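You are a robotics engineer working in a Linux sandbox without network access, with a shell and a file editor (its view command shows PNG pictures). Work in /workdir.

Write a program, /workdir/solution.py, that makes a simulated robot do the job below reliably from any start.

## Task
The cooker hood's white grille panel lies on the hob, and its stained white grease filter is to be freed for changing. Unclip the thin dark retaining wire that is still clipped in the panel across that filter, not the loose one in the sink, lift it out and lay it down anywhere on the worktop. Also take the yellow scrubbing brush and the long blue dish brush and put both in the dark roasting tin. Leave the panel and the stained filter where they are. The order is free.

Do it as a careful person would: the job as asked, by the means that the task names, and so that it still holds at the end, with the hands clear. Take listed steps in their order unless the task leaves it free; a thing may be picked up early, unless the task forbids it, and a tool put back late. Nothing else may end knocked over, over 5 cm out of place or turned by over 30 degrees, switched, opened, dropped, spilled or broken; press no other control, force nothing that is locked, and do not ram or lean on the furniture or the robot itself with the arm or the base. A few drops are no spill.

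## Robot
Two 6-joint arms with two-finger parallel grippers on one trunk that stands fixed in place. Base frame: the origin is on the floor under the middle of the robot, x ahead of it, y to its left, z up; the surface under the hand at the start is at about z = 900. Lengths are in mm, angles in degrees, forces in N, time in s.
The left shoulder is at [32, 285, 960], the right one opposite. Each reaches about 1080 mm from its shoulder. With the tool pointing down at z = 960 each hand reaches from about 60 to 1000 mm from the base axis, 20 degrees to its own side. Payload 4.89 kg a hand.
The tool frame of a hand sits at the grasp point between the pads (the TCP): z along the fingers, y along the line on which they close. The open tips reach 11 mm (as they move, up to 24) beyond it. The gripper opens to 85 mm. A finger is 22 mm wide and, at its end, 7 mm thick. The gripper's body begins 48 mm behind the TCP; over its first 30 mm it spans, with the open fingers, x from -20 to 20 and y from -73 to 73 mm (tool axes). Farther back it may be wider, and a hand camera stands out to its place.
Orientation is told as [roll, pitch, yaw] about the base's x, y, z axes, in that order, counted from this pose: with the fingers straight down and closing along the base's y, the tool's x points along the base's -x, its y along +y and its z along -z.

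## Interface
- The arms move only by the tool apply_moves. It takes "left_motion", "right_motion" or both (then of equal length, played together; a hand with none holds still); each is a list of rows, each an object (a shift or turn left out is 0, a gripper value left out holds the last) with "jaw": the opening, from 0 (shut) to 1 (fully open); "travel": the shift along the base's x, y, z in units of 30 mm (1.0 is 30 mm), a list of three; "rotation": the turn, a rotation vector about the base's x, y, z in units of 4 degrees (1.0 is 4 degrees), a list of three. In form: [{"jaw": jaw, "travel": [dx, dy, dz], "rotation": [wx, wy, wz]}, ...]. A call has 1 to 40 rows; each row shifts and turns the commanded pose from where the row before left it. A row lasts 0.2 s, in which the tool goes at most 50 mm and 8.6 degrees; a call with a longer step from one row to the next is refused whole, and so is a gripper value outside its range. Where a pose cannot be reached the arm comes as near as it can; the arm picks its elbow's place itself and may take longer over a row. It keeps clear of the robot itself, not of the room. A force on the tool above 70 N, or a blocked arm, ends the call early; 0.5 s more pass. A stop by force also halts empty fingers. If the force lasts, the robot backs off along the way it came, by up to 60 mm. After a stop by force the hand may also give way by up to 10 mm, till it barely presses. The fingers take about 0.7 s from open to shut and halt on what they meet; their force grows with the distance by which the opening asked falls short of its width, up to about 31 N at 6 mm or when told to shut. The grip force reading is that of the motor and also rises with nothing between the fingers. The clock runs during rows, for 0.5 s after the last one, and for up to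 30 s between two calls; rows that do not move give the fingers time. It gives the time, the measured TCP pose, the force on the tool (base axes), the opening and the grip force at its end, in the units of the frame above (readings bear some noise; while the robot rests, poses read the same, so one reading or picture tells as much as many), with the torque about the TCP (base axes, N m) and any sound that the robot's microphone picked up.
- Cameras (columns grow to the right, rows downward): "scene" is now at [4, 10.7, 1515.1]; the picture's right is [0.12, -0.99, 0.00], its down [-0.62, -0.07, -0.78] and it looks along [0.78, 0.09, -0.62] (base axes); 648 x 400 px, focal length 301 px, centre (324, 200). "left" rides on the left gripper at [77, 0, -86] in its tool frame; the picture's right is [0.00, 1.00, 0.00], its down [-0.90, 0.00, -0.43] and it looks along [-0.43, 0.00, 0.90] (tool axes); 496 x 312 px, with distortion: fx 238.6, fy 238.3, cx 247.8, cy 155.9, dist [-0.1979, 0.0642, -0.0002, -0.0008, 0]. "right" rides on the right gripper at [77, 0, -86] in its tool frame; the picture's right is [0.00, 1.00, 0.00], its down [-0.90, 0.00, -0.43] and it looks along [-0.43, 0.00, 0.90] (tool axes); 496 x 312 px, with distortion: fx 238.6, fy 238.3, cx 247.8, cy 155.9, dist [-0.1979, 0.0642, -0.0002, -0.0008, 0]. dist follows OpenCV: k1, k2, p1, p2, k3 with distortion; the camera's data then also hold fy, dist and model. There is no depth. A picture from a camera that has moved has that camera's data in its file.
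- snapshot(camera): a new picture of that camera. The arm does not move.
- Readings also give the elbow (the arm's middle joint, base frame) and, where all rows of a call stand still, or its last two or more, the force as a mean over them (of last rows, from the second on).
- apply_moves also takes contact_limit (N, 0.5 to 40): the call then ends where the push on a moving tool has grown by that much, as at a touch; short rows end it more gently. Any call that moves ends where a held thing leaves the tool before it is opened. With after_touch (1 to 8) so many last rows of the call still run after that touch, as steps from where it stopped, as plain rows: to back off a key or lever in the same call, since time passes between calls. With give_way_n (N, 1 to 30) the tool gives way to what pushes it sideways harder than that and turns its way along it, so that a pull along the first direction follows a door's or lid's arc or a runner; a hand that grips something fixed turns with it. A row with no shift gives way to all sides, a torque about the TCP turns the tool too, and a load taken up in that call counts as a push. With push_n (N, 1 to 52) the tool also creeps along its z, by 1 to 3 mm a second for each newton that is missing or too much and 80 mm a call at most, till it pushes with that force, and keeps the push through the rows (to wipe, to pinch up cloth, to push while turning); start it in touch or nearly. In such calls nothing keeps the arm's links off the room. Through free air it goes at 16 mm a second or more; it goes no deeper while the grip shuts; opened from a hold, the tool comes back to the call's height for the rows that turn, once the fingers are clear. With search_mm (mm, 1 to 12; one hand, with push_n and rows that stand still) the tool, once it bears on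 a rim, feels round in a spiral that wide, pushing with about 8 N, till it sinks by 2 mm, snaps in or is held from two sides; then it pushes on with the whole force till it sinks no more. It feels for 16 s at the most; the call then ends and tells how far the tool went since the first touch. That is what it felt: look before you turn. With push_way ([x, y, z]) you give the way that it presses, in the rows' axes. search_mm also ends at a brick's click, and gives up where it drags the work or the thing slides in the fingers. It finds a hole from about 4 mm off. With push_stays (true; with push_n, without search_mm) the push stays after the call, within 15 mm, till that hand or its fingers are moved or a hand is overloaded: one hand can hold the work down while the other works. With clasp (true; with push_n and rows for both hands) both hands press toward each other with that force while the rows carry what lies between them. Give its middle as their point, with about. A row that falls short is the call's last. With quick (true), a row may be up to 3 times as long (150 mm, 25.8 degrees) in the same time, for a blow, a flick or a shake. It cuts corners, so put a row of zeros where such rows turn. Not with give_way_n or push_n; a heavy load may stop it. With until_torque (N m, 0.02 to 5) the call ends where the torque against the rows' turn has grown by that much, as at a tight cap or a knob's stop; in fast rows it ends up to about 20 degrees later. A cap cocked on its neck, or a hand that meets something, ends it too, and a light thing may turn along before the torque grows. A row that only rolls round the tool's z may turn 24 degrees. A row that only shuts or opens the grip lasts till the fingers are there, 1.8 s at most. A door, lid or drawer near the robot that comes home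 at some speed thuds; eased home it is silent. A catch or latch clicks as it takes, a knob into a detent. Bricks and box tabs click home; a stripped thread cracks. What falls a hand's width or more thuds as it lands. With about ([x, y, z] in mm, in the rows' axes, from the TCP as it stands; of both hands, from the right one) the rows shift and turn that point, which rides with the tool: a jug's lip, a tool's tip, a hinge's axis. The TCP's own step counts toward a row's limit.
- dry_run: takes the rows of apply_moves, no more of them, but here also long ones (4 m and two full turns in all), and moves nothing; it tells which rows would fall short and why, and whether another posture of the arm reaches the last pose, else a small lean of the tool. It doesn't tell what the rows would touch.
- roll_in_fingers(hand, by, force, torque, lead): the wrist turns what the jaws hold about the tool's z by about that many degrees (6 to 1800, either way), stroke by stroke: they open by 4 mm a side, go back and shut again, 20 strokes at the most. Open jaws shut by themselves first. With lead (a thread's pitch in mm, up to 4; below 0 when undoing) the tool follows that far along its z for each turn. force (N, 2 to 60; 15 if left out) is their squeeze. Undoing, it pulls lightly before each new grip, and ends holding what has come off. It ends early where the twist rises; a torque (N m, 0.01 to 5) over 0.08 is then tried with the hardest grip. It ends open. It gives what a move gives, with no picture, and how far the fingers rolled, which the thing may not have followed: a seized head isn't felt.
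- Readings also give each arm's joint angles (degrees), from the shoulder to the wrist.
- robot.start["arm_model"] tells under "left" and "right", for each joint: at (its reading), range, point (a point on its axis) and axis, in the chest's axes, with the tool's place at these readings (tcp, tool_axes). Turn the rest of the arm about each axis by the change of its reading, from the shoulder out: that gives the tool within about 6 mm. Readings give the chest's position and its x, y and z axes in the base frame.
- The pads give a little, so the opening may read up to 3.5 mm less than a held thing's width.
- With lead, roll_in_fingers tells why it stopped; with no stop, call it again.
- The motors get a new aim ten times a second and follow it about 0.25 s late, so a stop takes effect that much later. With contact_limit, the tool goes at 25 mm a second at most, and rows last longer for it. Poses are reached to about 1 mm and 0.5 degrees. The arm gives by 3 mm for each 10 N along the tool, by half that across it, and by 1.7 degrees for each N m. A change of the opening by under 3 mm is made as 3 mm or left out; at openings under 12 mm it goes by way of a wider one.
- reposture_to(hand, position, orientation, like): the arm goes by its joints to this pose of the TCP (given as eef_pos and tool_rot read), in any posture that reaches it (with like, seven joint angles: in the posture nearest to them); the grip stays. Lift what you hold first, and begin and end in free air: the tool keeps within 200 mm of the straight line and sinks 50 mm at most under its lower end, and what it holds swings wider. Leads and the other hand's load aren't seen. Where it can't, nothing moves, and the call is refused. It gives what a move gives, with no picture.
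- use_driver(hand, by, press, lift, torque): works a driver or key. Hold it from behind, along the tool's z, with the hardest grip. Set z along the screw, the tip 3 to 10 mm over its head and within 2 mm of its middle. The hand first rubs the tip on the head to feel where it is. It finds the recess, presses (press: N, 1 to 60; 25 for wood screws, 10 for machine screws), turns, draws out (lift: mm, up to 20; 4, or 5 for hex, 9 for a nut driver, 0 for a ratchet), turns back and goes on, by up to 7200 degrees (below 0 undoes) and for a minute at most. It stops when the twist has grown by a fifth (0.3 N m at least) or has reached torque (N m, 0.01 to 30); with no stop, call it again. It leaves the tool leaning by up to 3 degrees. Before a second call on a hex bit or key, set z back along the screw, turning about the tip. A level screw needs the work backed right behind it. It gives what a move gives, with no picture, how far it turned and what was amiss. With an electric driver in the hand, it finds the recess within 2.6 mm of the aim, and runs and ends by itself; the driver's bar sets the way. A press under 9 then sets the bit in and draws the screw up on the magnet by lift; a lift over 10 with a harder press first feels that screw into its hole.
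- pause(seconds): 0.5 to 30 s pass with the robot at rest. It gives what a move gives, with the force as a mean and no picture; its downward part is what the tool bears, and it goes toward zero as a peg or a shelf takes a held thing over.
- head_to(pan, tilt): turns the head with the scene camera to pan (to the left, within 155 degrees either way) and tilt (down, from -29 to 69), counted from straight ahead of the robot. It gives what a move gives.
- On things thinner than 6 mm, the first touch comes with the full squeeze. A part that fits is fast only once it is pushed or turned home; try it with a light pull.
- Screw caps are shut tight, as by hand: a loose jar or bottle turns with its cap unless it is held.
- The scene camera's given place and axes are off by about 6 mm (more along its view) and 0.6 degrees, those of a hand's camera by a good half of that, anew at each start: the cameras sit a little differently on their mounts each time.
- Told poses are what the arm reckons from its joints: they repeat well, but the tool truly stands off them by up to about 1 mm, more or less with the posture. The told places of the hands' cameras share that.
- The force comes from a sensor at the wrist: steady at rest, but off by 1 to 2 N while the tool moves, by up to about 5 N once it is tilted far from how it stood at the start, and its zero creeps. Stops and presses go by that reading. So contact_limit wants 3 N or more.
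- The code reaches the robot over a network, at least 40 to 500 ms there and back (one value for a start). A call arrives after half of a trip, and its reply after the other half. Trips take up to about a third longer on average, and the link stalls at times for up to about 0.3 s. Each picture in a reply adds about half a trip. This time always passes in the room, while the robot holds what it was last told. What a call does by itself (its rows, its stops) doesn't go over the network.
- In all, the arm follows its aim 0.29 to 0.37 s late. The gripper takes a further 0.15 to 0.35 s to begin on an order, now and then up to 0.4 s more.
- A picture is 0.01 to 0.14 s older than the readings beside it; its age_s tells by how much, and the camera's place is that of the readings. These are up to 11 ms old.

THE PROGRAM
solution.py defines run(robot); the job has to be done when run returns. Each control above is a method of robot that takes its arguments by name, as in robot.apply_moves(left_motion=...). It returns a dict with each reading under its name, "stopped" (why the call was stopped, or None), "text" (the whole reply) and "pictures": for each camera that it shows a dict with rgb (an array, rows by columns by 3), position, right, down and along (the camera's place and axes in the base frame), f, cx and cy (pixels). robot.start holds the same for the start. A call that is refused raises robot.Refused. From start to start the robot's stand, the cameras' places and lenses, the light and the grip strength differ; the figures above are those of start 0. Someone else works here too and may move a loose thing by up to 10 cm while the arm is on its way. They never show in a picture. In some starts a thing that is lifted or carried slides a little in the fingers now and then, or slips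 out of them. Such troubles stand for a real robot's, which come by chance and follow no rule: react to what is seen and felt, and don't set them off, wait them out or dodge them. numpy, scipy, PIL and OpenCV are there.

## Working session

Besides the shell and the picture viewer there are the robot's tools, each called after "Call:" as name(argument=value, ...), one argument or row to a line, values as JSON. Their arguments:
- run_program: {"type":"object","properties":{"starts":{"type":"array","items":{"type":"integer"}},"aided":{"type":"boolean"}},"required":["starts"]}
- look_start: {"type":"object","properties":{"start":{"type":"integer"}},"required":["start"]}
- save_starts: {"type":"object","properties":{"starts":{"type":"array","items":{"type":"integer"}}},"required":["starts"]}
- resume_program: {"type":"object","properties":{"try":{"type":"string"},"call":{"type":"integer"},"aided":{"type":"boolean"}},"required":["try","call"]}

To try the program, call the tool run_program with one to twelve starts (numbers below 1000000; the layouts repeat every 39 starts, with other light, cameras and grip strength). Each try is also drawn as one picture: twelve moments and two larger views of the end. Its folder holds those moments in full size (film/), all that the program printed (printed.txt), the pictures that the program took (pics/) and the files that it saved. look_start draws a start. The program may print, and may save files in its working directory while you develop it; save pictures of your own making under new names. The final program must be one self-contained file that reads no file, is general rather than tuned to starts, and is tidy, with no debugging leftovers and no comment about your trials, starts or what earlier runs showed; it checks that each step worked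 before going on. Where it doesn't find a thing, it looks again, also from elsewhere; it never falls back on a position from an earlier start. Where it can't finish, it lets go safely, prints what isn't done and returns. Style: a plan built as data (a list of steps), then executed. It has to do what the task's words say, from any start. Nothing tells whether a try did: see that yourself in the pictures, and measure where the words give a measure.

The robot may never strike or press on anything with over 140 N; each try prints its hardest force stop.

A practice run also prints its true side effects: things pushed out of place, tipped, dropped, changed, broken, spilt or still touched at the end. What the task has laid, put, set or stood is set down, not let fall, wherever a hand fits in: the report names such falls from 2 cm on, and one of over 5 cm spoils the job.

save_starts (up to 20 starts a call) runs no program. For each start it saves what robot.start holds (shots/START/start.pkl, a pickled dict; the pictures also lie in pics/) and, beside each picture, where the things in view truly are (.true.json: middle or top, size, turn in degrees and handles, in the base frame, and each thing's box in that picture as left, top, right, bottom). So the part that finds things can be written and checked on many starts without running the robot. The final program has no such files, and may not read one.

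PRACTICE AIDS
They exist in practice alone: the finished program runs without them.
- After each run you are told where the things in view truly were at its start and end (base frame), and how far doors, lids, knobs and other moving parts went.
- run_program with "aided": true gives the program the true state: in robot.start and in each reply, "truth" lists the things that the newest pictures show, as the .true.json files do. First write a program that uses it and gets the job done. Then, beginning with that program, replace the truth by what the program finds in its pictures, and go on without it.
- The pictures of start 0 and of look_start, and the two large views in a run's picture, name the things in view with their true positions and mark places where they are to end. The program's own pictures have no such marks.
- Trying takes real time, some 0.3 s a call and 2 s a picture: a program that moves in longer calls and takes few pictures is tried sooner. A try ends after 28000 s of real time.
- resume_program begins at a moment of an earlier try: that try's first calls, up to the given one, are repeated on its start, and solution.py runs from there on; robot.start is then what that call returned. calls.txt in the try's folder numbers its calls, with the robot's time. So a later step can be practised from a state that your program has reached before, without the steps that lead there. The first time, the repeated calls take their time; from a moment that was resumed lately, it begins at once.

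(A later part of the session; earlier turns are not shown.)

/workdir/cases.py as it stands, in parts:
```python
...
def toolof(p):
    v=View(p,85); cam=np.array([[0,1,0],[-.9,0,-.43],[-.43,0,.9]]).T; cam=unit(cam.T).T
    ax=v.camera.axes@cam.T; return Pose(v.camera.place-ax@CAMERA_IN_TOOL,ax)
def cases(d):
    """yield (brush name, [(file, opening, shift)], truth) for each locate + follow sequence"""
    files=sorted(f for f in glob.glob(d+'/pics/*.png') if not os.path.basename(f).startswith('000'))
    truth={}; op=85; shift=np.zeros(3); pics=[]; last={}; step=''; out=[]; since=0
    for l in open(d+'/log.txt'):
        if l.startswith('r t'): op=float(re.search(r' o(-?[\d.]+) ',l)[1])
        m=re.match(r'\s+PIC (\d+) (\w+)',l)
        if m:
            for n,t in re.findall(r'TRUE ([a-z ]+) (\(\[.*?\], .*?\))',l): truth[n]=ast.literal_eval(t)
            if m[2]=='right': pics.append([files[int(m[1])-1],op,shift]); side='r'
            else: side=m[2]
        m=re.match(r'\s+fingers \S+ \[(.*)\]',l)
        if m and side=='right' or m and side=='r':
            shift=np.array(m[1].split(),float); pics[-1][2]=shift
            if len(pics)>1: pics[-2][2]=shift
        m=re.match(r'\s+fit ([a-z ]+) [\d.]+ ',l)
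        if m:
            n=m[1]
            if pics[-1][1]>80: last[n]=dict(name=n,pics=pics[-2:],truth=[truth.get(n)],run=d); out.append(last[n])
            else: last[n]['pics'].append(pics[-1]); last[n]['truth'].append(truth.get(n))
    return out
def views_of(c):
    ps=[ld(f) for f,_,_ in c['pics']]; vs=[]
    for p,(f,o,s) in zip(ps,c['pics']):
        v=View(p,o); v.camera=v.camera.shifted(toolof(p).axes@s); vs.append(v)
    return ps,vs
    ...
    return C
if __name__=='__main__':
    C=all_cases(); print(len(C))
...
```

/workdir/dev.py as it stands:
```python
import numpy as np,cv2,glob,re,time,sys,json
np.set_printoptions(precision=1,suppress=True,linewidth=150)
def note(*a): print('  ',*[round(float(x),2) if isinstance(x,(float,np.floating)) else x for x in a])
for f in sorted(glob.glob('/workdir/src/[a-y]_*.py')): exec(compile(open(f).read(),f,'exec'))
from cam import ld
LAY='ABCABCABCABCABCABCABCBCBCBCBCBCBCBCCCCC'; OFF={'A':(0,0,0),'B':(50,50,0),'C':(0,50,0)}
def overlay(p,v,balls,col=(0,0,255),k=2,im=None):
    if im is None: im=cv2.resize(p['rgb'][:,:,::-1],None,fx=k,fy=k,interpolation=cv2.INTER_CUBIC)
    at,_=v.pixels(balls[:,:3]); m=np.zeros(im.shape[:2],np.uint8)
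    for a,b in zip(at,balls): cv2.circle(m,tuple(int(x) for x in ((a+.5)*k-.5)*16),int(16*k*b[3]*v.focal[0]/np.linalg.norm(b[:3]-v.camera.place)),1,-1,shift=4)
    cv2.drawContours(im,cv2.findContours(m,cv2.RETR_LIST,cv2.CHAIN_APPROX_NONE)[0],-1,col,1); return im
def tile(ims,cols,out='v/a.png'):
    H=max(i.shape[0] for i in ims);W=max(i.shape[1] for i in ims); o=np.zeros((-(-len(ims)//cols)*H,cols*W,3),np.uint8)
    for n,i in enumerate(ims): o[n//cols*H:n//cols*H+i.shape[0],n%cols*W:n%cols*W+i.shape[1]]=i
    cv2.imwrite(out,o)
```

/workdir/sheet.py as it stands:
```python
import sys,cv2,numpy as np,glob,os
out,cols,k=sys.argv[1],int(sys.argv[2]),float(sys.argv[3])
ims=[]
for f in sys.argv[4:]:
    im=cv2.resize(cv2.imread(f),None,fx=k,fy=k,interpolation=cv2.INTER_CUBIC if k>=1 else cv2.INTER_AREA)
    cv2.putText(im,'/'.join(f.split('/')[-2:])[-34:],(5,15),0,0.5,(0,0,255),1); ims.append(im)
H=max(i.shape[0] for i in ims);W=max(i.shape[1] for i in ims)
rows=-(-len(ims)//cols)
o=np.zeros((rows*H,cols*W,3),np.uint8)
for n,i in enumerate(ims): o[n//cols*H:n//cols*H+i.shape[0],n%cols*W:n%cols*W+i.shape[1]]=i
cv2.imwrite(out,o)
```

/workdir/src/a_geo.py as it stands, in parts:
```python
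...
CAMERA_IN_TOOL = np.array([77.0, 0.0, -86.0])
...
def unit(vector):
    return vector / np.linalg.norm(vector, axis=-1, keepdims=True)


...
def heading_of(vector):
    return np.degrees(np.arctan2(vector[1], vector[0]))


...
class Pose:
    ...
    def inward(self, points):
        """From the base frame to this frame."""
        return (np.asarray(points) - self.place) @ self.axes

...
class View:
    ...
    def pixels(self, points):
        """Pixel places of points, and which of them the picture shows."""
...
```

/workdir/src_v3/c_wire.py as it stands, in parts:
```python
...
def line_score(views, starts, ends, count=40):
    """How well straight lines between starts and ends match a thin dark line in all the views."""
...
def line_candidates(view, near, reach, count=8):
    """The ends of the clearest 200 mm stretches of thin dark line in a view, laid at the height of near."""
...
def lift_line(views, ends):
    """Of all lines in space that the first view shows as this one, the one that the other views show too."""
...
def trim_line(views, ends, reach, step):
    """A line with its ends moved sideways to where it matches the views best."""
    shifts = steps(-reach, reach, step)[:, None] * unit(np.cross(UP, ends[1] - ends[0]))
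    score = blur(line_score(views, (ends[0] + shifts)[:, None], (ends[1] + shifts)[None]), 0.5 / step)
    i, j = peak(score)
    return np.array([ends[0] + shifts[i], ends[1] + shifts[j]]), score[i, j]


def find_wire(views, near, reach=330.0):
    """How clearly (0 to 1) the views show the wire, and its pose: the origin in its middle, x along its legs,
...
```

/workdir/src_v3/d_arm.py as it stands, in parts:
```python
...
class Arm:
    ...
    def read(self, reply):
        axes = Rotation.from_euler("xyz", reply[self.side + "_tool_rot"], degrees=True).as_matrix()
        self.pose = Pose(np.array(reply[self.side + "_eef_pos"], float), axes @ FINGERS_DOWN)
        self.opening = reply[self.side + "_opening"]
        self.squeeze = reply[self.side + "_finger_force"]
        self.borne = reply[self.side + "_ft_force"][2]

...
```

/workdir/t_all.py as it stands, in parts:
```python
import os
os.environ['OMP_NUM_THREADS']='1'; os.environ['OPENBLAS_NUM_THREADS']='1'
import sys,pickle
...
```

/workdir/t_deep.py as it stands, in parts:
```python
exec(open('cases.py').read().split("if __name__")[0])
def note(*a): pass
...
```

Call:
run_program(
  starts=[0,1,2,3,4,5],
  aided=true,
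)

```text
start 0: the program ran to its end; ended at 786 s after 380 calls; force stops 0; side effects: none; picture: runs/026_start0/film.png
truly, at the start (base frame, mm): hood grille panel middle [882.0, -50.0, 998.0], turned -90.0 degrees; scrubbing brush middle [837.0, -170.0, 991.0], turned 0.0 degrees; roasting tin middle [505.0, 150.0, 932.0], turned -90.0 degrees; dish brush middle [917.0, -217.0, 990.0], turned -92.0 degrees; oven mode dial middle [347.0, 92.0, 806.0], turned to 0.0 degrees (shut 0.0, open 270.0); retaining wire middle [861.0, 97.0, 954.0], turned -90.0 degrees
truly, at the end (base frame, mm): hood grille panel middle [883.0, -52.0, 998.0], turned -90.0 degrees; scrubbing brush middle [461.0, 149.0, 946.0], turned 90.0 degrees; roasting tin middle [505.0, 150.0, 932.0], turned -90.0 degrees; dish brush middle [561.0, 142.0, 924.0], turned -91.0 degrees
truly, parts that move: oven mode dial turns from 0 (shut) to 270 (open) degrees: 0 at the start, 0 to 0 on the way, 0 at the end; front left knob turns from 0 (shut) to 170 (open) degrees: 0 at the start, 0 to 0 on the way, 0 at the end; left slide bolt slides from 0 (shut) to 12 (open) mm: 0 at the start, 0 to 0 on the way, 0 at the end; spray trigger turns from 0 (shut) to 20 (open) degrees: -0 at the start, -0 to -0 on the way, -0 at the end; back left knob turns from 0 (shut) to 170 (open) degrees: 0 at the start, 0 to 0 on the way, 0 at the end; back right knob turns from 0 (shut) to 170 (open) degrees: 0 at the start, 0 to 0 on the way, 0 at the end; front right knob turns from 0 (shut) to 170 (open) degrees: 0 at the start, 0 to 0 on the way, 0 at the end; top drawer unit drawer slides from 0 (shut) to 475 (open) mm: 0 at the start, 0 to 0 on the way, 0 at the end
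SCENARIO wire_way
unclip the wire and lay it on the worktop: test drop
unclip the wire and lay it on the worktop: the wire is not under the fingers
unclip the wire and lay it on the worktop: the fingers did not meet the wire
unclip the wire and lay it on the worktop: the left arm could not get there
unclip the wire and lay it on the worktop: the wire is not to be seen
unclip the wire and lay it on the worktop: the wire is not to be seen
unclip the wire and lay it on the worktop: the wire is not to be seen
unclip the wire and lay it on the worktop: the wire is not to be seen
unclip the wire and lay it on the worktop: the wire is not to be seen
Not done: unclip the wire and lay it on the worktop cpu 130

start 1: the program ran to its end; ended at 419 s after 190 calls; force stops 0; side effects: none; picture: runs/026_start1/film.png
truly, at the start (base frame, mm): hood grille panel middle [932.0, 0.0, 998.0], turned -90.0 degrees; scrubbing brush middle [887.0, -120.0, 991.0], turned 0.0 degrees; roasting tin middle [555.0, 200.0, 932.0], turned -90.0 degrees; dish brush middle [967.0, -167.0, 990.0], turned -92.0 degrees; front left knob middle [765.0, -262.0, 920.0], turned to 0.0 degrees (shut 0.0, open 170.0); oven temperature dial middle [397.0, -198.0, 806.0], turned to 0.0 degrees (shut 0.0, open 260.0)
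truly, at the end (base frame, mm): hood grille panel middle [932.0, 1.0, 998.0], turned -90.0 degrees; scrubbing brush middle [509.0, 196.0, 946.0], turned 90.0 degrees; roasting tin middle [555.0, 200.0, 932.0], turned -90.0 degrees; dish brush middle [609.0, 191.0, 924.0], turned -92.0 degrees
truly, parts that move: front left knob turns from 0 (shut) to 170 (open) degrees: 0 at the start, 0 to 0 on the way, 0 at the end; oven temperature dial turns from 0 (shut) to 260 (open) degrees: 0 at the start, 0 to 0 on the way, 0 at the end; oven mode dial turns from 0 (shut) to 270 (open) degrees: 0 at the start, 0 to 0 on the way, 0 at the end; left slide bolt slides from 0 (shut) to 12 (open) mm: 0 at the start, 0 to 0 on the way, 0 at the end; spray trigger turns from 0 (shut) to 20 (open) degrees: -0 at the start, -0 to -0 on the way, -0 at the end; back left knob turns from 0 (shut) to 170 (open) degrees: 0 at the start, 0 to 0 on the way, 0 at the end; front right knob turns from 0 (shut) to 170 (open) degrees: 0 at the start, 0 to 0 on the way, 0 at the end; top drawer unit drawer slides from 0 (shut) to 475 (open) mm: 0 at the start, 0 to 0 on the way, 0 at the end
SCENARIO wire_way
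unclip the wire and lay it on the worktop: test drop
unclip the wire and lay it on the worktop: the wire is not under the fingers
Done. cpu 50

start 2: the program ran to its end; ended at 719 s after 373 calls; force stops 0; side effects: none; picture: runs/026_start2/film.png
truly, at the start (base frame, mm): hood grille panel middle [882.0, 0.0, 998.0], turned -90.0 degrees; scrubbing brush middle [837.0, -120.0, 991.0], turned 0.0 degrees; roasting tin middle [505.0, 200.0, 932.0], turned -90.0 degrees; dish brush middle [917.0, -167.0, 990.0], turned -92.0 degrees; front left knob middle [715.0, -262.0, 920.0], turned to 0.0 degrees (shut 0.0, open 170.0); oven mode dial middle [347.0, 142.0, 806.0], turned to 0.0 degrees (shut 0.0, open 270.0); retaining wire middle [861.0, 147.0, 954.0], turned -90.0 degrees
truly, at the end (base frame, mm): hood grille panel middle [883.0, 0.0, 998.0], turned -90.0 degrees; scrubbing brush middle [458.0, 202.0, 946.0], turned 90.0 degrees; roasting tin middle [505.0, 200.0, 932.0], turned -90.0 degrees; dish brush middle [559.0, 199.0, 924.0], turned -90.0 degrees
truly, parts that move: front left knob turns from 0 (shut) to 170 (open) degrees: 0 at the start, 0 to 0 on the way, 0 at the end; oven mode dial turns from 0 (shut) to 270 (open) degrees: 0 at the start, 0 to 0 on the way, 0 at the end; left slide bolt slides from 0 (shut) to 12 (open) mm: 0 at the start, 0 to 0 on the way, 0 at the end; spray trigger turns from 0 (shut) to 20 (open) degrees: -0 at the start, -0 to -0 on the way, -0 at the end; back left knob turns from 0 (shut) to 170 (open) degrees: 0 at the start, 0 to 0 on the way, 0 at the end; back right knob turns from 0 (shut) to 170 (open) degrees: 0 at the start, 0 to 0 on the way, 0 at the end; front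 right knob turns from 0 (shut) to 170 (open) degrees: 0 at the start, 0 to 0 on the way, 0 at the end; top drawer unit drawer slides from 0 (shut) to 475 (open) mm: 0 at the start, 0 to 0 on the way, 0 at the end
SCENARIO wire_far
unclip the wire and lay it on the worktop: test drop
unclip the wire and lay it on the worktop: the fingers did not meet the wire
unclip the wire and lay it on the worktop: the wire is not to be seen
unclip the wire and lay it on the worktop: the wire is not to be seen
unclip the wire and lay it on the worktop: the wire is not to be seen
unclip the wire and lay it on the worktop: the wire is not to be seen
unclip the wire and lay it on the worktop: the wire is not to be seen
unclip the wire and lay it on the worktop: the wire is not to be seen
unclip the wire and lay it on the worktop: the wire is not to be seen
Not done: unclip the wire and lay it on the worktop cpu 142

start 3: the program ran to its end; ended at 262 s after 127 calls; force stops 0; side effects: none; picture: runs/026_start3/film.png
truly, at the start (base frame, mm): hood grille panel middle [882.0, -50.0, 998.0], turned -90.0 degrees; scrubbing brush middle [837.0, -170.0, 991.0], turned 0.0 degrees; roasting tin middle [505.0, 150.0, 932.0], turned -90.0 degrees; dish brush middle [917.0, -217.0, 990.0], turned -92.0 degrees; oven mode dial middle [347.0, 92.0, 806.0], turned to 0.0 degrees (shut 0.0, open 270.0)
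truly, at the end (base frame, mm): hood grille panel middle [882.0, -50.0, 998.0], turned -90.0 degrees; scrubbing brush middle [462.0, 148.0, 946.0], turned 91.0 degrees; roasting tin middle [505.0, 150.0, 932.0], turned -90.0 degrees; dish brush middle [560.0, 142.0, 924.0], turned -93.0 degrees
truly, parts that move: oven mode dial turns from 0 (shut) to 270 (open) degrees: 0 at the start, 0 to 0 on the way, 0 at the end; front left knob turns from 0 (shut) to 170 (open) degrees: 0 at the start, 0 to 0 on the way, 0 at the end; left slide bolt slides from 0 (shut) to 12 (open) mm: 0 at the start, 0 to 0 on the way, -0 at the end; spray trigger turns from 0 (shut) to 20 (open) degrees: -0 at the start, -0 to -0 on the way, -0 at the end; back left knob turns from 0 (shut) to 170 (open) degrees: 0 at the start, 0 to 0 on the way, 0 at the end; back right knob turns from 0 (shut) to 170 (open) degrees: 0 at the start, 0 to 0 on the way, 0 at the end; front right knob turns from 0 (shut) to 170 (open) degrees: 0 at the start, 0 to 0 on the way, 0 at the end; top drawer unit drawer slides from 0 (shut) to 475 (open) mm: 0 at the start, 0 to 0 on the way, 0 at the end
SCENARIO scrub_rim
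put the scrubbing brush in the tin: test drop
Done. cpu 24

start 4: the program ran to its end; ended at 328 s after 127 calls; force stops 0; side effects: none; picture: runs/026_start4/film.png
truly, at the start (base frame, mm): hood grille panel middle [932.0, 0.0, 998.0], turned -90.0 degrees; scrubbing brush middle [887.0, -120.0, 991.0], turned 0.0 degrees; roasting tin middle [555.0, 200.0, 932.0], turned -90.0 degrees; dish brush middle [967.0, -167.0, 990.0], turned -92.0 degrees; oven mode dial middle [397.0, 142.0, 806.0], turned to 0.0 degrees (shut 0.0, open 270.0)
truly, at the end (base frame, mm): hood grille panel middle [932.0, 0.0, 998.0], turned -90.0 degrees; scrubbing brush middle [506.0, 200.0, 946.0], turned 90.0 degrees; roasting tin middle [555.0, 200.0, 932.0], turned -90.0 degrees; dish brush middle [606.0, 194.0, 924.0], turned -92.0 degrees
truly, parts that move: oven mode dial turns from 0 (shut) to 270 (open) degrees: 0 at the start, 0 to 0 on the way, 0 at the end; front left knob turns from 0 (shut) to 170 (open) degrees: 0 at the start, 0 to 0 on the way, 0 at the end; left slide bolt slides from 0 (shut) to 12 (open) mm: 0 at the start, 0 to 0 on the way, 0 at the end; spray trigger turns from 0 (shut) to 20 (open) degrees: -0 at the start, -0 to -0 on the way, -0 at the end; back left knob turns from 0 (shut) to 170 (open) degrees: 0 at the start, 0 to 0 on the way, 0 at the end; front right knob turns from 0 (shut) to 170 (open) degrees: 0 at the start, 0 to 0 on the way, 0 at the end; oven temperature dial turns from 0 (shut) to 260 (open) degrees: 0 at the start, 0 to 0 on the way, 0 at the end; top drawer unit drawer slides from 0 (shut) to 475 (open) mm: 0 at the start, 0 to 0 on the way, 0 at the end
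SCENARIO dish_edge
put the dish brush in the tin: test drop
Done. cpu 23

start 5: the program ran to its end; ended at 298 s after 112 calls; force stops 0; side effects: roasting tin was pushed out of place; picture: runs/026_start5/film.png
truly, at the start (base frame, mm): hood grille panel middle [882.0, 0.0, 998.0], turned -90.0 degrees; scrubbing brush middle [837.0, -120.0, 991.0], turned 0.0 degrees; roasting tin middle [505.0, 200.0, 932.0], turned -90.0 degrees; dish brush middle [917.0, -167.0, 990.0], turned -92.0 degrees; oven mode dial middle [347.0, 142.0, 806.0], turned to 0.0 degrees (shut 0.0, open 270.0); retaining wire middle [861.0, 147.0, 954.0], turned -90.0 degrees
truly, at the end (base frame, mm): hood grille panel middle [882.0, 0.0, 998.0], turned -90.0 degrees; scrubbing brush middle [432.0, 104.0, 946.0], turned -81.0 degrees; roasting tin middle [479.0, 119.0, 932.0], turned -82.0 degrees; dish brush middle [533.0, 119.0, 924.0], turned -82.0 degrees
truly, parts that move: oven mode dial turns from 0 (shut) to 270 (open) degrees: 0 at the start, 0 to 0 on the way, 0 at the end; front left knob turns from 0 (shut) to 170 (open) degrees: 0 at the start, 0 to 0 on the way, 0 at the end; left slide bolt slides from 0 (shut) to 12 (open) mm: 0 at the start, 0 to 0 on the way, 0 at the end; spray trigger turns from 0 (shut) to 20 (open) degrees: -0 at the start, -0 to -0 on the way, -0 at the end; back left knob turns from 0 (shut) to 170 (open) degrees: 0 at the start, 0 to 0 on the way, 0 at the end; back right knob turns from 0 (shut) to 170 (open) degrees: 0 at the start, 0 to 0 on the way, 0 at the end; front right knob turns from 0 (shut) to 170 (open) degrees: 0 at the start, 0 to 0 on the way, 0 at the end; top drawer unit drawer slides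 from 0 (shut) to 475 (open) mm: 0 at the start, 0 to 0 on the way, 0 at the end
SCENARIO tin2
Done. cpu 21
```

```bash
cd /workdir && for s in 0 1 2; do sed -n '/SCENARIO wire/,$p' runs/026_start$s/log.txt | sed -n '/test drop/,$p' > /tmp/l$s.txt; echo "== $s"; grep -vE "fingers 0|tin score" /tmp/l$s.txt | cut -c1-170 | head -$((s==0?75:45)); done
```

```text
== 0
   PRINT unclip the wire and lay it on the worktop: test drop
l t210.9 [ 290.6  469.3 1320.3] l[-0.  -0.1] tw-0 F[0.6 0.4 0.1] o67.7 0.1   
   PIC 37 scene
l t216.8 [ 826.3   97.8 1110.4] l[  0.  -11.9] tw0 F[-0.6  0.3  0. ] o85.2 0.1   
   PIC 38 left TRUE retaining wire ([691.0, 375.0, 936.0], -58.0, 18)
l t219.0 [ 780.6  178.1 1100.5] l[ -0.1 -12.1] tw0 F[-0.1 -0.3 -0.1] o85.2 0.1   
   PIC 39 left
l t221.4 [ 741.    37.2 1085.9] l[ -0. -12.] tw-0 F[0.  0.5 0.1] o85.2 0.0   
   PIC 40 left
   wire 0.27 [746.  332.1 918.5] [173.9   2.4   3.2]
l t225.9 [ 838.5   63.5 1104.3] l[ -0.1 -17.7] tw-0 F[-0.7 -0.2 -0.3] o85.2 0.1   
   PIC 41 left
l t228.1 [ 794.3  142.4 1093.4] l[ -0.  -18.4] tw0 F[0.5 0.1 0.7] o85.2 0.1   
   PIC 42 left
l t230.7 [ 754.4    2.9 1079.5] l[ -0.  -17.9] tw0 F[0.  0.6 0.4] o85.2 0.1   
   PIC 43 left
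   wire 0.23 [769.8 288.3 891.9] [-40.   -2.2  -0.9]
l t235.3 [ 793.2 -156.7 1085.8] l[  0.2 -35.8] tw-0 F[0.1 0.2 0.5] o85.2 0.1   
   PIC 44 left
l t237.8 [ 748.6  -76.9 1076.8] l[ -0.  -36.1] tw-0 F[0.  0.3 0.7] o85.2 0.1   
   PIC 45 left
l t240.6 [ 707.5 -217.5 1061.1] l[ -0.2 -36. ] tw0 F[0.  0.2 0.8] o85.2 0.1   
   PIC 46 left
   wire 0.13 [ 720.8 -283.   916.4] [-157.9    0.4    0.2]
l t249.0 [ 687.5  403.  1057. ] l[-0.1  0. ] tw-0 F[ 0.6 -0.3  0.9] o85.2 0.0   
   PIC 47 left
l t251.9 [ 643.4  482.7 1046. ] l[0.4 0. ] tw0 F[0.2 0.1 0.7] o85.2 0.1   
   PIC 48 left
l t255.1 [ 603.8  343.  1031.8] l[ 0.  -0.2] tw0 F[ 0.9 -0.2  0.3] o85.2 0.2   
   PIC 49 left
   wire 0.18 [745.8 403.  929.3] [165.2   0.4  30.7]
l t261.4 [ 539.   653.5 1056.8] l[-0.1  0.1] tw0 F[0.5 0.5 0.6] o85.2 0.0   
   PIC 50 left
l t264.3 [ 493.5  732.5 1046.7] l[0.  0.1] tw-0 F[0.5 0.  0.3] o85.2 0.0   
   PIC 51 left
l t267.4 [ 453.5  593.  1030.9] l[0.  0.1] tw0 F[0.5 0.  0.4] o85.2 0.1   
   PIC 52 left
   wire 0.15 [593.2 489.1 945.8] [37.1 -5.9 97.3]
   wire room 0.0 900.88 936.1
   STEP reach_for_wire
l t274.9 [ 752.2  243.3 1022.4] l[ 0.2 -0.1] tw3 F[-0.3  0.2  0.2] o14.8 0.1   
l t276.8 [751.2 244.  971.2] l[-0.3 -0.3] tw3 F[0.2 1.9 2.7] o14.5 0.0   
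   PIC 53 left
   PRINT unclip the wire and lay it on the worktop: the wire is not under the fingers
l t278.6 [751.1 243.9 970.6] l[-0.4 -0.2] tw3 F[-0.3  2.8  3.1] o30.8 0.1   
l t280.3 [ 750.5  243.3 1040. ] l[-0.3 -0.3] tw3 F[ 0.4  0.  -0.7] o30.4 0.0   
l t284.7 [ 290.1  469.6 1319.6] l[0.2 0.3] tw0 F[ 0.  -0.6 -0.4] o30.4 0.1   
   PIC 54 scene
l t289.5 [ 747.7  331.9 1075.6] l[-0.  -0.1] tw-0 F[0.2 0.3 0.1] o85.2 0.0   
   PIC 55 left
l t292.2 [ 701.8  412.5 1065.4] l[ 0.  -0.1] tw0 F[ 0.5 -0.1  0.4] o85.2 0.1   
   PIC 56 left
l t294.9 [ 661.8  271.4 1049.3] l[ 0. -0.] tw0 F[-0.1  0.2  0.3] o85.2 0.0   
   PIC 57 left
   wire 0.52 [775.1 426.1 932.6] [162.2   2.   31. ]
   wire room 0.0 898.46 966.71
   STEP reach_for_wire
l t299.8 [ 821.1  353.4 1053.9] l[ 0. -0.] tw31 F[0.1 0.1 0.6] o15.1 0.0   
l t301.7 [ 819.7  353.7 1001.9] l[-0.1  0.2] tw31 F[ 0.6 -0.2  0.1] o15.1 0.1   
   PIC 58 left
   miss -0.83 0.77 [819.4 354.5 984.1] 32.48
l t303.4 [819.7 354.6 999.8] l[-0.1  0.1] tw33 F[0.3 0.1 0.1] o15.1 0.0   
   PIC 59 left
   miss 0.43 0.84 [819.6 354.  984.1] 32.3
   STEP feel_wire
l t305.4 [ 819.7  354.5 1000. ] l[-0.1  0.1] tw33 F[0.2 0.2 0.2] o0.0 24.0   
l t313.4 [819.9 354.  973.5] l[-0.1  0.1] tw32 F[0.5 0.  0.4] o0.0 23.7 {'contact_limit': 3.5}  
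   PRINT unclip the wire and lay it on the worktop: the fingers did not meet the wire
l t314.9 [819.8 354.1 973.4] l[ 0.  -0.2] tw32 F[0.3 0.1 0.4] o16.0 0.0   
l t316.6 [ 819.   354.  1043.6] l[-0.1 -0.3] tw32 F[ 0.5 -0.1 -0.3] o16.0 0.1   
l t321.7 [ 290.4  469.4 1320. ] l[ 0. -0.] tw-0 F[-0.2  0.3 -0.5] o16.0 0.0   
   PIC 60 scene
l t326.4 [ 776.7  425.8 1089. ] l[0.1 0.2] tw-0 F[-0.4  0.3 -0.1] o85.2 0.0   
   PIC 61 left TRUE retaining wire ([691.0, 374.0, 937.0], -59.0, 17)
l t328.8 [ 731.4  507.1 1078.7] l[-0.1 -0. ] tw0 F[0.3 0.5 0.6] o85.2 0.0   
== 1
   PRINT unclip the wire and lay it on the worktop: test drop
l t219.5 [ 290.   469.1 1319.7] l[-0.1  0.1] tw0 F[ 0.2  0.3 -0.2] o70.0 0.0   
   PIC 38 scene
l t225.1 [ 869.6  147.4 1106.4] l[  0.4 -14.7] tw0 F[0.  0.8 0.3] o84.7 0.2   
   PIC 39 left TRUE retaining wire ([750.0, 416.0, 942.0], -59.0, 12)
l t227.5 [ 823.9  227.5 1096.3] l[ -0.4 -15. ] tw-0 F[-0.4  0.9  0.4] o84.7 0.1   
   PIC 40 left
l t230.0 [ 784.3   86.8 1080.9] l[  0.2 -15.2] tw0 F[-0.2  1.   0.5] o84.7 0.0   
   PIC 41 left
   wire 0.24 [857.9 387.8 912.6] [174.2   1.7   2.9]
l t234.8 [ 883.7   92.8 1099.8] l[ -0.1 -23.9] tw0 F[-0.3  1.5  0.5] o84.7 0.1   
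   PIC 42 left
l t237.2 [ 839.5  172.6 1089.9] l[  0.2 -24.1] tw-0 F[ 0.2  0.8 -0.4] o84.7 0.1   
   PIC 43 left
l t239.7 [ 799.4   33.  1075. ] l[  0.3 -24. ] tw-0 F[0.3 1.1 1. ] o84.7 0.1   
   PIC 44 left
   wire 0.34 [852.8 361.8 938.5] [-171.7   -0.4  179.5]
l t244.6 [ 840.6 -126.8 1077.2] l[ -0.4 -41.9] tw0 F[-0.1  1.2  0.9] o84.7 0.1   
   PIC 45 left
l t247.3 [ 796.   -46.2 1067.7] l[ -0.1 -42. ] tw-0 F[-0.4  1.4  0.9] o84.7 0.0   
   PIC 46 left
l t250.0 [ 755.  -187.6 1052.2] l[  0. -42.] tw-0 F[-0.5  1.8  1.3] o84.7 0.0   
   PIC 47 left
   wire 0.13 [ 855.1 -232.6  909.5] [-155.2    0.    -0.4]
l t258.6 [ 749.3  432.7 1056.4] l[ 0.2 -0.2] tw-0 F[-0.2  0.2 -0.5] o84.7 0.0   
   PIC 48 left
l t261.5 [ 704.   513.  1046.2] l[-0.   0.1] tw0 F[-0.3  0.2  0. ] o84.7 0.1   
   PIC 49 left
l t264.6 [ 664.8  372.8 1032.3] l[-0.   0.1] tw0 F[-0.6 -0.2 -0.3] o84.7 0.0   
   PIC 50 left
   wire 0.27 [792.6 442.  931.2] [-179.5   10.5   30.8]
l t270.7 [ 599.6  682.8 1056.2] l[-0.1  0.1] tw0 F[ 0.   0.1 -0.4] o84.7 0.0   
   PIC 51 left
l t273.6 [ 554.5  763.  1046.7] l[-0.   0.1] tw0 F[-0.5  0.   0. ] o84.7 0.1   
   PIC 52 left
l t276.7 [ 514.4  622.7 1031.8] l[-0.2 -0.2] tw-0 F[-0.5  0.   0. ] o84.7 0.0   
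   PIC 53 left
   wire 0.14 [594.  530.9 985.7] [37.7 12.6 72.6]
   wire room 0.0 924.08 952.91
   STEP reach_for_wire
l t282.9 [ 853.   450.3 1018.9] l[ 0.2 -0. ] tw-0 F[-0.3 -0.1 -0.3] o15.0 0.0   
l t284.8 [854.5 451.  967.6] l[ 0.2 -0.1] tw-0 F[-0.6  0.4 -0.3] o15.0 0.0   
   PIC 54 left
   PRINT unclip the wire and lay it on the worktop: the wire is not under the fingers
l t286.9 [854.4 451.  967.5] l[ 0.2 -0.1] tw-0 F[-0.5 -0.1 -0.3] o31.1 0.1   
== 2
   PRINT unclip the wire and lay it on the worktop: test drop
l t201.7 [ 289.3  470.8 1319.6] l[-0.3 -0.2] tw0 F[ 0.3  0.1 -0.1] o67.6 0.0   
   PIC 37 scene
l t207.0 [ 837.4  146.7 1108.2] l[ 0.4 -8.5] tw0 F[ 0.7 -0.3  0.5] o85.3 0.0   
   PIC 38 left
l t209.0 [ 792.5  226.3 1098.2] l[-0.3 -9.3] tw-0 F[0.9 0.1 0.9] o85.3 0.1   
   PIC 39 left TRUE retaining wire ([615.0, 537.0, 937.0], -16.0, 10)
l t211.3 [ 752.1   85.9 1083.5] l[ 0.2 -9.1] tw-0 F[0.5 0.2 0.4] o85.3 0.2   
   PIC 40 left
   wire 0.25 [787.9 396.1 899.8] [175.4  -0.3   0.3]
l t215.8 [ 849.9  123.8 1106. ] l[ -0.1 -14.9] tw-0 F[0.7 0.5 0.1] o85.3 0.0   
   PIC 41 left
l t217.8 [ 805.4  203.1 1095.1] l[ -0.  -15.1] tw0 F[ 0.9 -0.4  0.5] o85.3 0.0   
   PIC 42 left
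l t220.0 [ 764.6   63.4 1080.6] l[  0.1 -15.1] tw-0 F[0.9 0.2 0.7] o85.3 0.1   
   PIC 43 left
   wire 0.24 [1066.   555.3  845.6] [-37.    0.    0.6]
l t224.7 [ 811.9  -96.5 1093.5] l[  0.2 -29.6] tw0 F[ 1.7  0.5 -0.1] o85.3 0.0   
   PIC 44 left
l t226.9 [ 765.5  -16.  1083.7] l[ -0.1 -30.1] tw0 F[0.9 0.6 0.2] o85.3 0.0   
   PIC 45 left
l t229.4 [ 725.8 -156.8 1069. ] l[  0.  -30.1] tw0 F[1.3 0.7 0.9] o85.3 0.0   
   PIC 46 left
   wire 0.08 [ 794.5 -187.1  905.7] [-23.2   0.    0. ]
l t237.6 [ 692.2  463.8 1056.2] l[0.1 0.2] tw-0 F[0.3 0.5 0.6] o85.3 0.1   
   PIC 47 left
l t240.2 [ 646.   542.9 1046.3] l[ 0. -0.] tw-0 F[-0.2 -0.2  0.8] o85.3 0.0   
   PIC 48 left
l t243.0 [ 606.8  402.7 1031.1] l[0.  0.1] tw-0 F[0.4 0.  0.2] o85.3 0.0   
   PIC 49 left
   wire 0.25 [575.  405.9 952.6] [-5.5  8.2 74.3]
l t248.7 [ 541.4  714.  1057.6] l[-0.4 -0.1] tw0 F[ 0.2 -0.2  0.5] o85.3 0.0   
   PIC 50 left
l t251.3 [ 496.7  793.5 1046.1] l[ 0.4 -0. ] tw-0 F[ 0.5 -0.5  0.7] o85.3 0.1   
   PIC 51 left
l t254.1 [ 455.9  653.5 1031.3] l[-0.1 -0.1] tw0 F[ 0.4 -0.2  0.2] o85.3 0.0   
   PIC 52 left
   wire 0.18 [711.9 618.5 851.3] [-142.     2.5   86.6]
   wire room 0.0 917.22 987.95
   STEP reach_for_wire
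l t261.3 [ 661.8  383.8 1055.2] l[ 0. -0.] tw74 F[ 0.2 -0.3  0.2] o15.1 0.0   
l t263.0 [ 661.4  382.4 1003.5] l[ 0. -0.] tw74 F[0.2 0.6 0.5] o15.1 0.0   
   PIC 53 left
   miss 1.81 0.48 [663.3 382.4 985.1] 72.53
l t264.4 [ 663.7  382.8 1000.5] l[ 0. -0.] tw72 F[ 0.2 -0.1  0.5] o15.1 0.1   
```

```bash
cd /workdir && cat > picn.py <<'EOF'
import sys,glob,os
d=sys.argv[1]; files=sorted(f for f in glob.glob(d+'/pics/*.png') if not os.path.basename(f).startswith('000'))
print(' '.join(files[int(n)-1] for n in sys.argv[2:]))
EOF
python3 sheet.py v/a.png 3 1.0 $(python3 picn.py runs/026_start0 47 48 49 55 56 57) $(python3 picn.py runs/026_start2 47 48 49)
```

```text
(no output)
```

View /workdir/v/a.png

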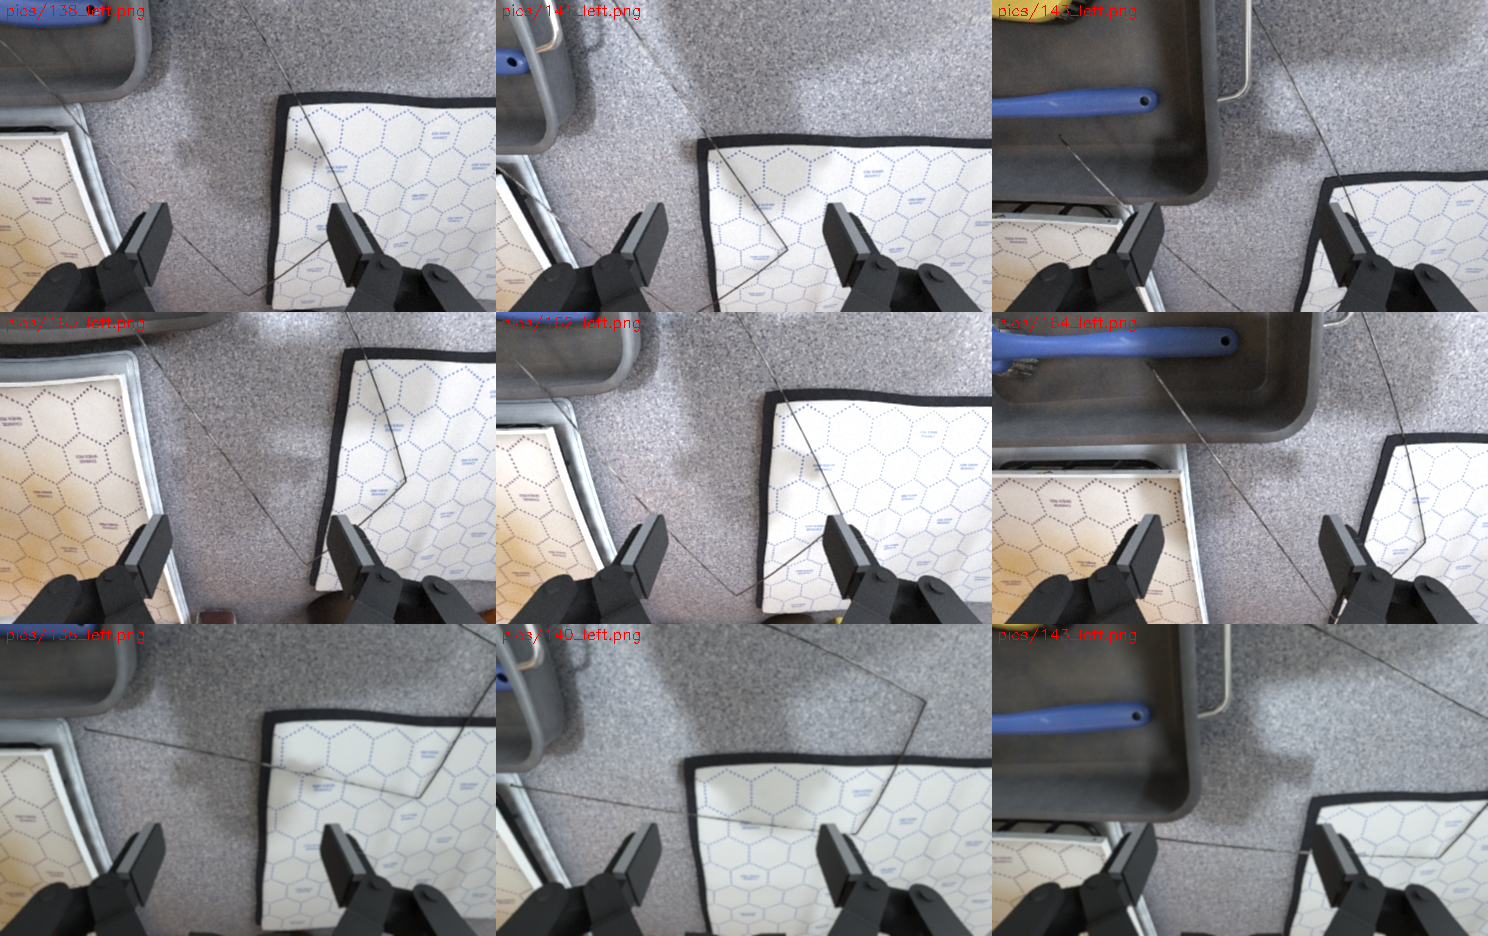

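```bash
cd /workdir && cat > t_w2.py <<'EOF'
import sys
exec(open('cases.py').read().split("if __name__")[0])
def wire_cases(d):
    files=sorted(f for f in glob.glob(d+'/pics/*.png') if not os.path.basename(f).startswith('000'))
    truth=None; pics=[]; out=[]; shift=np.zeros(3); side=''
    for l in open(d+'/log.txt'):
        m=re.match(r'\s+PIC (\d+) (\w+)',l)
        if m:
            for n,t in re.findall(r'TRUE ([a-z ]+) (\(\[.*?\], .*?\))',l):
                if n=='retaining wire': truth=ast.literal_eval(t)
            side=m[2]
            if side=='left': pics.append((files[int(m[1])-1],int(m[1])))
        m=re.match(r'\s+fingers \S+ \[(.*)\]',l)
        if m and side=='left': shift=np.array(m[1].split(),float)
        m=re.match(r'\s+wire ([\d.]+) ',l)
        if m: out.append(dict(run=d,pics=[[f,85,shift] for f,_ in pics[-3:]],n=pics[-3][1],truth=truth,score=float(m[1])))
    return out
def near_of(vs):
    v=vs[0]; tool=toolof(ld_last[0]); return None
def near_from(p):
    t=toolof(p); return t.place+[15,0,0]+t.axes@(250*unit(np.array([-.25,0,1]))+CAMERA_IN_TOOL)
if __name__=='__main__':
    d=sys.argv[1]; c=[c for c in wire_cases(d) if c['n']==int(sys.argv[2])][0]
    ps,vs=views_of(c); near=near_from(ps[0]); print(near,c['truth'])
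    ims=[cv2.resize(p['rgb'][:,:,::-1],None,fx=1.5,fy=1.5,interpolation=cv2.INTER_CUBIC) for p in ps]
    for k,ends in enumerate(line_candidates(vs[0],near,330)):
        e,clear=trim_line(vs,lift_line(vs,ends),2,.5); print(k,e.ravel(),round(clear,2),[round(float(line_score([v],*e)),2) for v in vs])
        for im,v in zip(ims,vs):
            at=v.pixels(np.linspace(e[0],e[1],12))[0]*1.5
            for a in at: cv2.circle(im,tuple(a.astype(int)),2,(0,0,255),1)
            cv2.putText(im,str(k),tuple(at[6].astype(int)),0,.6,(0,160,0),2)
    find_wire(vs,near)
    tile(ims,2)
EOF
python3 t_w2.py runs/026_start0 47
```

```text
[686.6 403.6 900.4] ([691.0, 375.0, 936.0], -58.0, 18)
0 [681.4 -25.3 901.  683.9 174.2 901. ] 0.28 [0.8, 0.03, 0.0]
1 [581.8 408.6 910.  749.6 508.7 905.5] 0.49 [0.42, 0.53, 0.62]
2 [900.9 443.7 928.  762.5 554.4 928. ] 0.48 [0.75, 0.68, 0.0]
3 [726.3 303.8 968.5 847.4 381.2 968.5] 0.26 [0.75, 0.0, 0.07]
4 [743.8 438.5 901.  939.1 437.1 904. ] 0.16 [0.2, 0.32, 0.0]
5 [586.3 181.5 988.  586.8 308.3 986.5] 0.18 [0.51, 0.0, 0.08]
6 [679.6 207.6 920.5 862.9 213.3 920.5] 0.18 [0.52, 0.03, 0.0]
7 [ 629.6  442.5 1009.   632.   552.8 1009. ] 0.01 [0.18, -0.08, 0.0]
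   wire 0.15 [794.9 438.5 933.7] [161.3   1.3  30.8]
```

View /workdir/v/a.png

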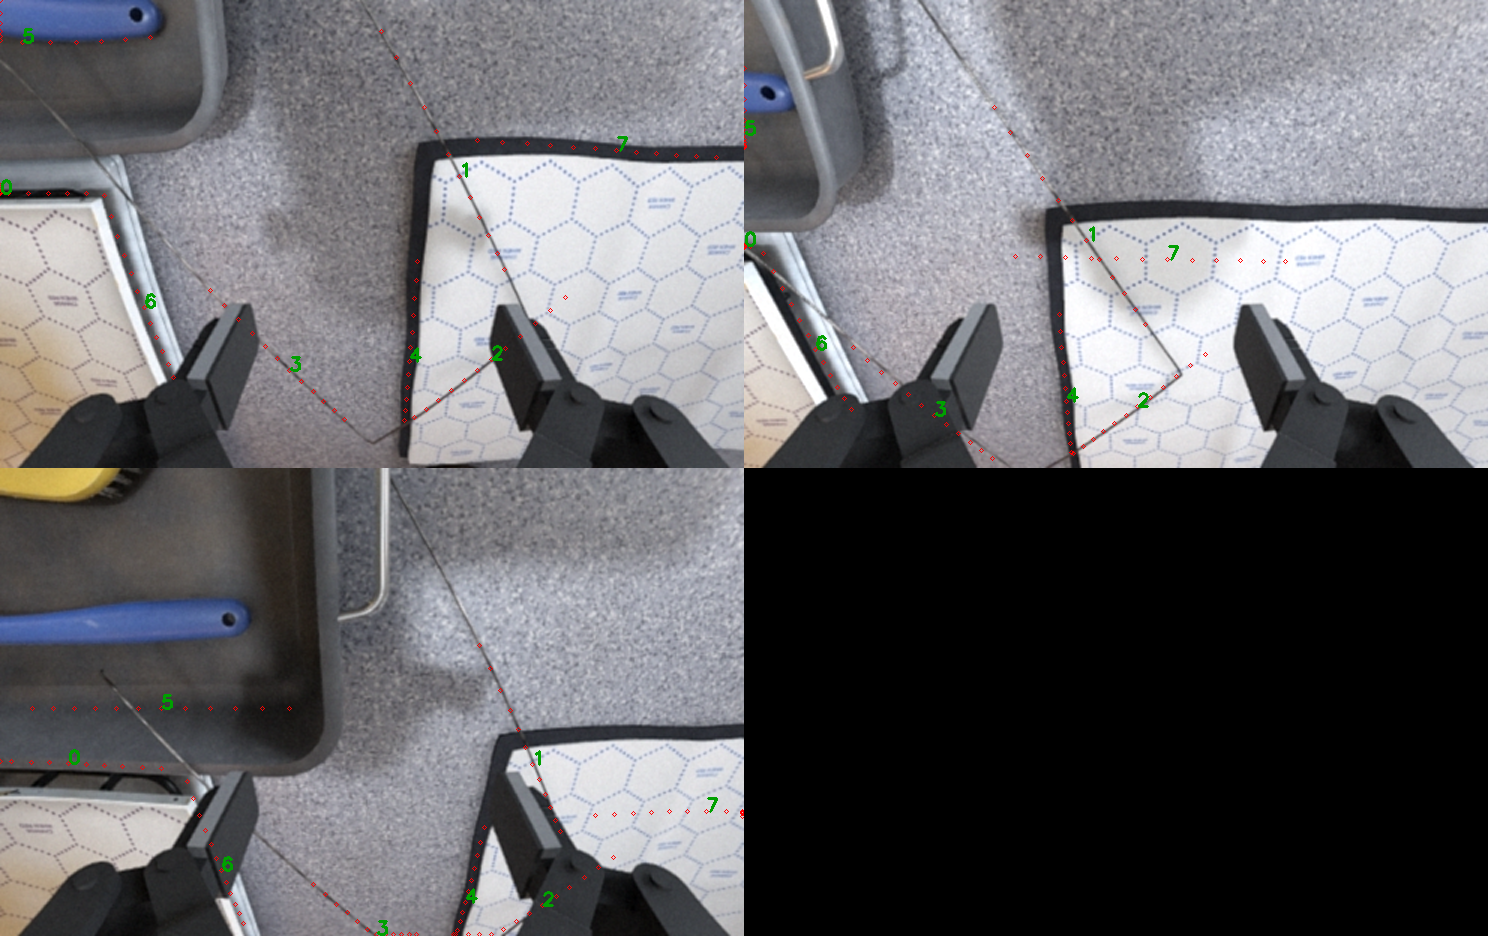

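```bash
cd /workdir && cat > t_w3.py <<'EOF'
import os
os.environ['OMP_NUM_THREADS']='1'; os.environ['OPENBLAS_NUM_THREADS']='1'
import sys
exec(open('t_w2.py').read().split("if __name__=='__main__'")[0].replace('exec(open(\'cases.py\').read().split("if __name__")[0])','exec(open("cases.py").read().split("if __na"+"me__")[0])'))
cv2.setNumThreads(1)
from multiprocessing import Pool
def note(*a): pass
C=[]
for d in sorted(glob.glob('runs/019_*')+glob.glob('runs/02[2-9]_*')+glob.glob('runs/03*')):
    if not os.path.exists(d+'/log.txt'): continue
    cs=[c for c in wire_cases(d) if c['truth']]
    seen=set()
    for c in cs:
        c['near']=near_from(ld(c['pics'][0][0])); k=(*np.round(c['near'][:2]/60),*np.round(np.array(c['truth'][0])/30))
        if k in seen: continue
        seen.add(k)
        if len(cs)>2 or int(d.split('start')[1])%3==len(seen)%3: C.append(c)
def one(c):
    ps,vs=views_of(c); s,p=find_wire(vs,c['near'])
    if p is None: return s,np.full(3,999.),0
    t=c['truth']; e=p.inward(np.array(t[0]))
    return s,e,(heading_of(p.axes[:,0])-t[1])%180-90
if __name__=='__main__':
    R=Pool(2).map(one,C,2)
    good=[];false=[]
    for c,(s,e,a) in zip(C,R):
        off=np.linalg.norm((c['near']-c['truth'][0])[:2]); right=abs(e[1])<15 and abs(e[2])<15 and abs(a)<8
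        if c['truth'][2]>4 and off<260 or right and (abs(e[0])>25 or s<0.55) or not right and (s>0.33 or off<150): print(c['run'][5:],c['n'],c['truth'],f'off{off:.0f} s{s:.2f}',e.round(),round(a),'ok' if right else 'FALSE')
        (good if right else false).append(s)
    print(len(C),'right',len(good),np.round(np.percentile(good,[0,10,50,100])*100),'false',len(false),np.round(np.percentile(false,[50,90,100])*100))
EOF
time python3 t_w3.py
```

```text
019_start24 47 ([851.0, 289.0, 938.0], -87.0, 17) off142 s0.81 [3. 0. 2.] 1 ok
019_start26 121 ([501.0, 676.0, 902.0], 0.0, 0) off3 s0.68 [69. -1. -1.] 0 ok
022_start32 46 ([697.0, 425.0, 936.0], -63.0, 19) off176 s0.72 [-3.  1.  1.] 0 ok
022_start32 51 ([692.0, 420.0, 936.0], -63.0, 19) off10 s0.39 [-100.   -0.    0.] -1 ok
022_start32 56 ([691.0, 420.0, 936.0], -63.0, 18) off111 s0.28 [-1. -1. -8.] -1 ok
022_start33 39 ([911.0, 147.0, 954.0], -90.0, 0) off6 s0.21 [-58. 240. -61.] 1 FALSE
022_start33 50 ([619.0, 600.0, 905.0], -22.0, 2) off607 s0.34 [-231.  240.    9.] -68 FALSE
023_start32 47 ([696.0, 419.0, 937.0], -59.0, 14) off26 s0.16 [ 3. -0. -1.] -1 ok
023_start32 55 ([696.0, 419.0, 937.0], -59.0, 14) off71 s0.50 [-127.    1.    4.] 0 ok
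023_start32 61 ([690.0, 415.0, 936.0], -59.0, 18) off114 s0.28 [-2. -2. -7.] -1 ok
023_start32 78 ([690.0, 415.0, 936.0], -59.0, 18) off138 s0.60 [-0.  1. -0.] 0 ok
023_start32 118 ([683.0, 412.0, 938.0], -59.0, 15) off148 s0.55 [2. 0. 1.] -1 ok
023_start32 124 ([685.0, 402.0, 936.0], -60.0, 19) off12 s0.40 [-113.    7.   12.] 0 ok
023_start32 133 ([685.0, 402.0, 936.0], -60.0, 19) off45 s0.06 [-160. -245.   45.] -29 FALSE
023_start33 38 ([911.0, 147.0, 954.0], -90.0, 0) off6 s0.28 [ 75. 244. -17.] 0 FALSE
023_start33 50 ([614.0, 599.0, 905.0], -18.0, 2) off85 s0.38 [8. 1. 3.] 2 ok
024_start31 51 ([552.0, 646.0, 902.0], 0.0, 0) off3 s0.48 [ 0. -0. -5.] -1 ok
024_start31 60 ([552.0, 646.0, 902.0], 0.0, 0) off669 s0.33 [-311.  280.    9.] 89 FALSE
024_start31 69 ([552.0, 646.0, 902.0], 0.0, 0) off36 s0.19 [ 3. -5. 29.] -1 FALSE
026_start0 47 ([691.0, 375.0, 936.0], -58.0, 18) off29 s0.15 [-122.    1.    1.] -1 ok
026_start0 55 ([691.0, 375.0, 936.0], -58.0, 18) off70 s0.43 [-154.    1.    4.] 0 ok
026_start0 61 ([691.0, 374.0, 937.0], -59.0, 17) off99 s0.27 [-207.    2.   -1.] 0 ok
026_start0 81 ([692.0, 373.0, 937.0], -59.0, 15) off203 s0.23 [ -59. -242.   62.] -31 FALSE
026_start1 48 ([750.0, 416.0, 942.0], -59.0, 12) off18 s0.26 [-153.   -1.   -0.] 0 ok
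026_start1 56 ([750.0, 416.0, 942.0], -59.0, 12) off115 s0.41 [ 0.  0. -3.] 0 ok
026_start2 47 ([615.0, 537.0, 937.0], -16.0, 10) off105 s0.36 [-1. -3.  4.] 0 ok
026_start2 50 ([615.0, 537.0, 937.0], -16.0, 10) off192 s0.22 [ -85. -130.   -9.] 14 FALSE
026_start2 56 ([615.0, 536.0, 936.0], -17.0, 9) off135 s0.19 [-14.  -2.  -6.] -1 ok
026_start2 81 ([615.0, 536.0, 936.0], -17.0, 9) off105 s0.10 [-244. -318.  144.] -74 FALSE
84 right 49 [15. 28. 68. 92.] false 35 [21. 29. 34.]
real	2m8.722s
user	3m29.412s
sys	0m33.208s
```

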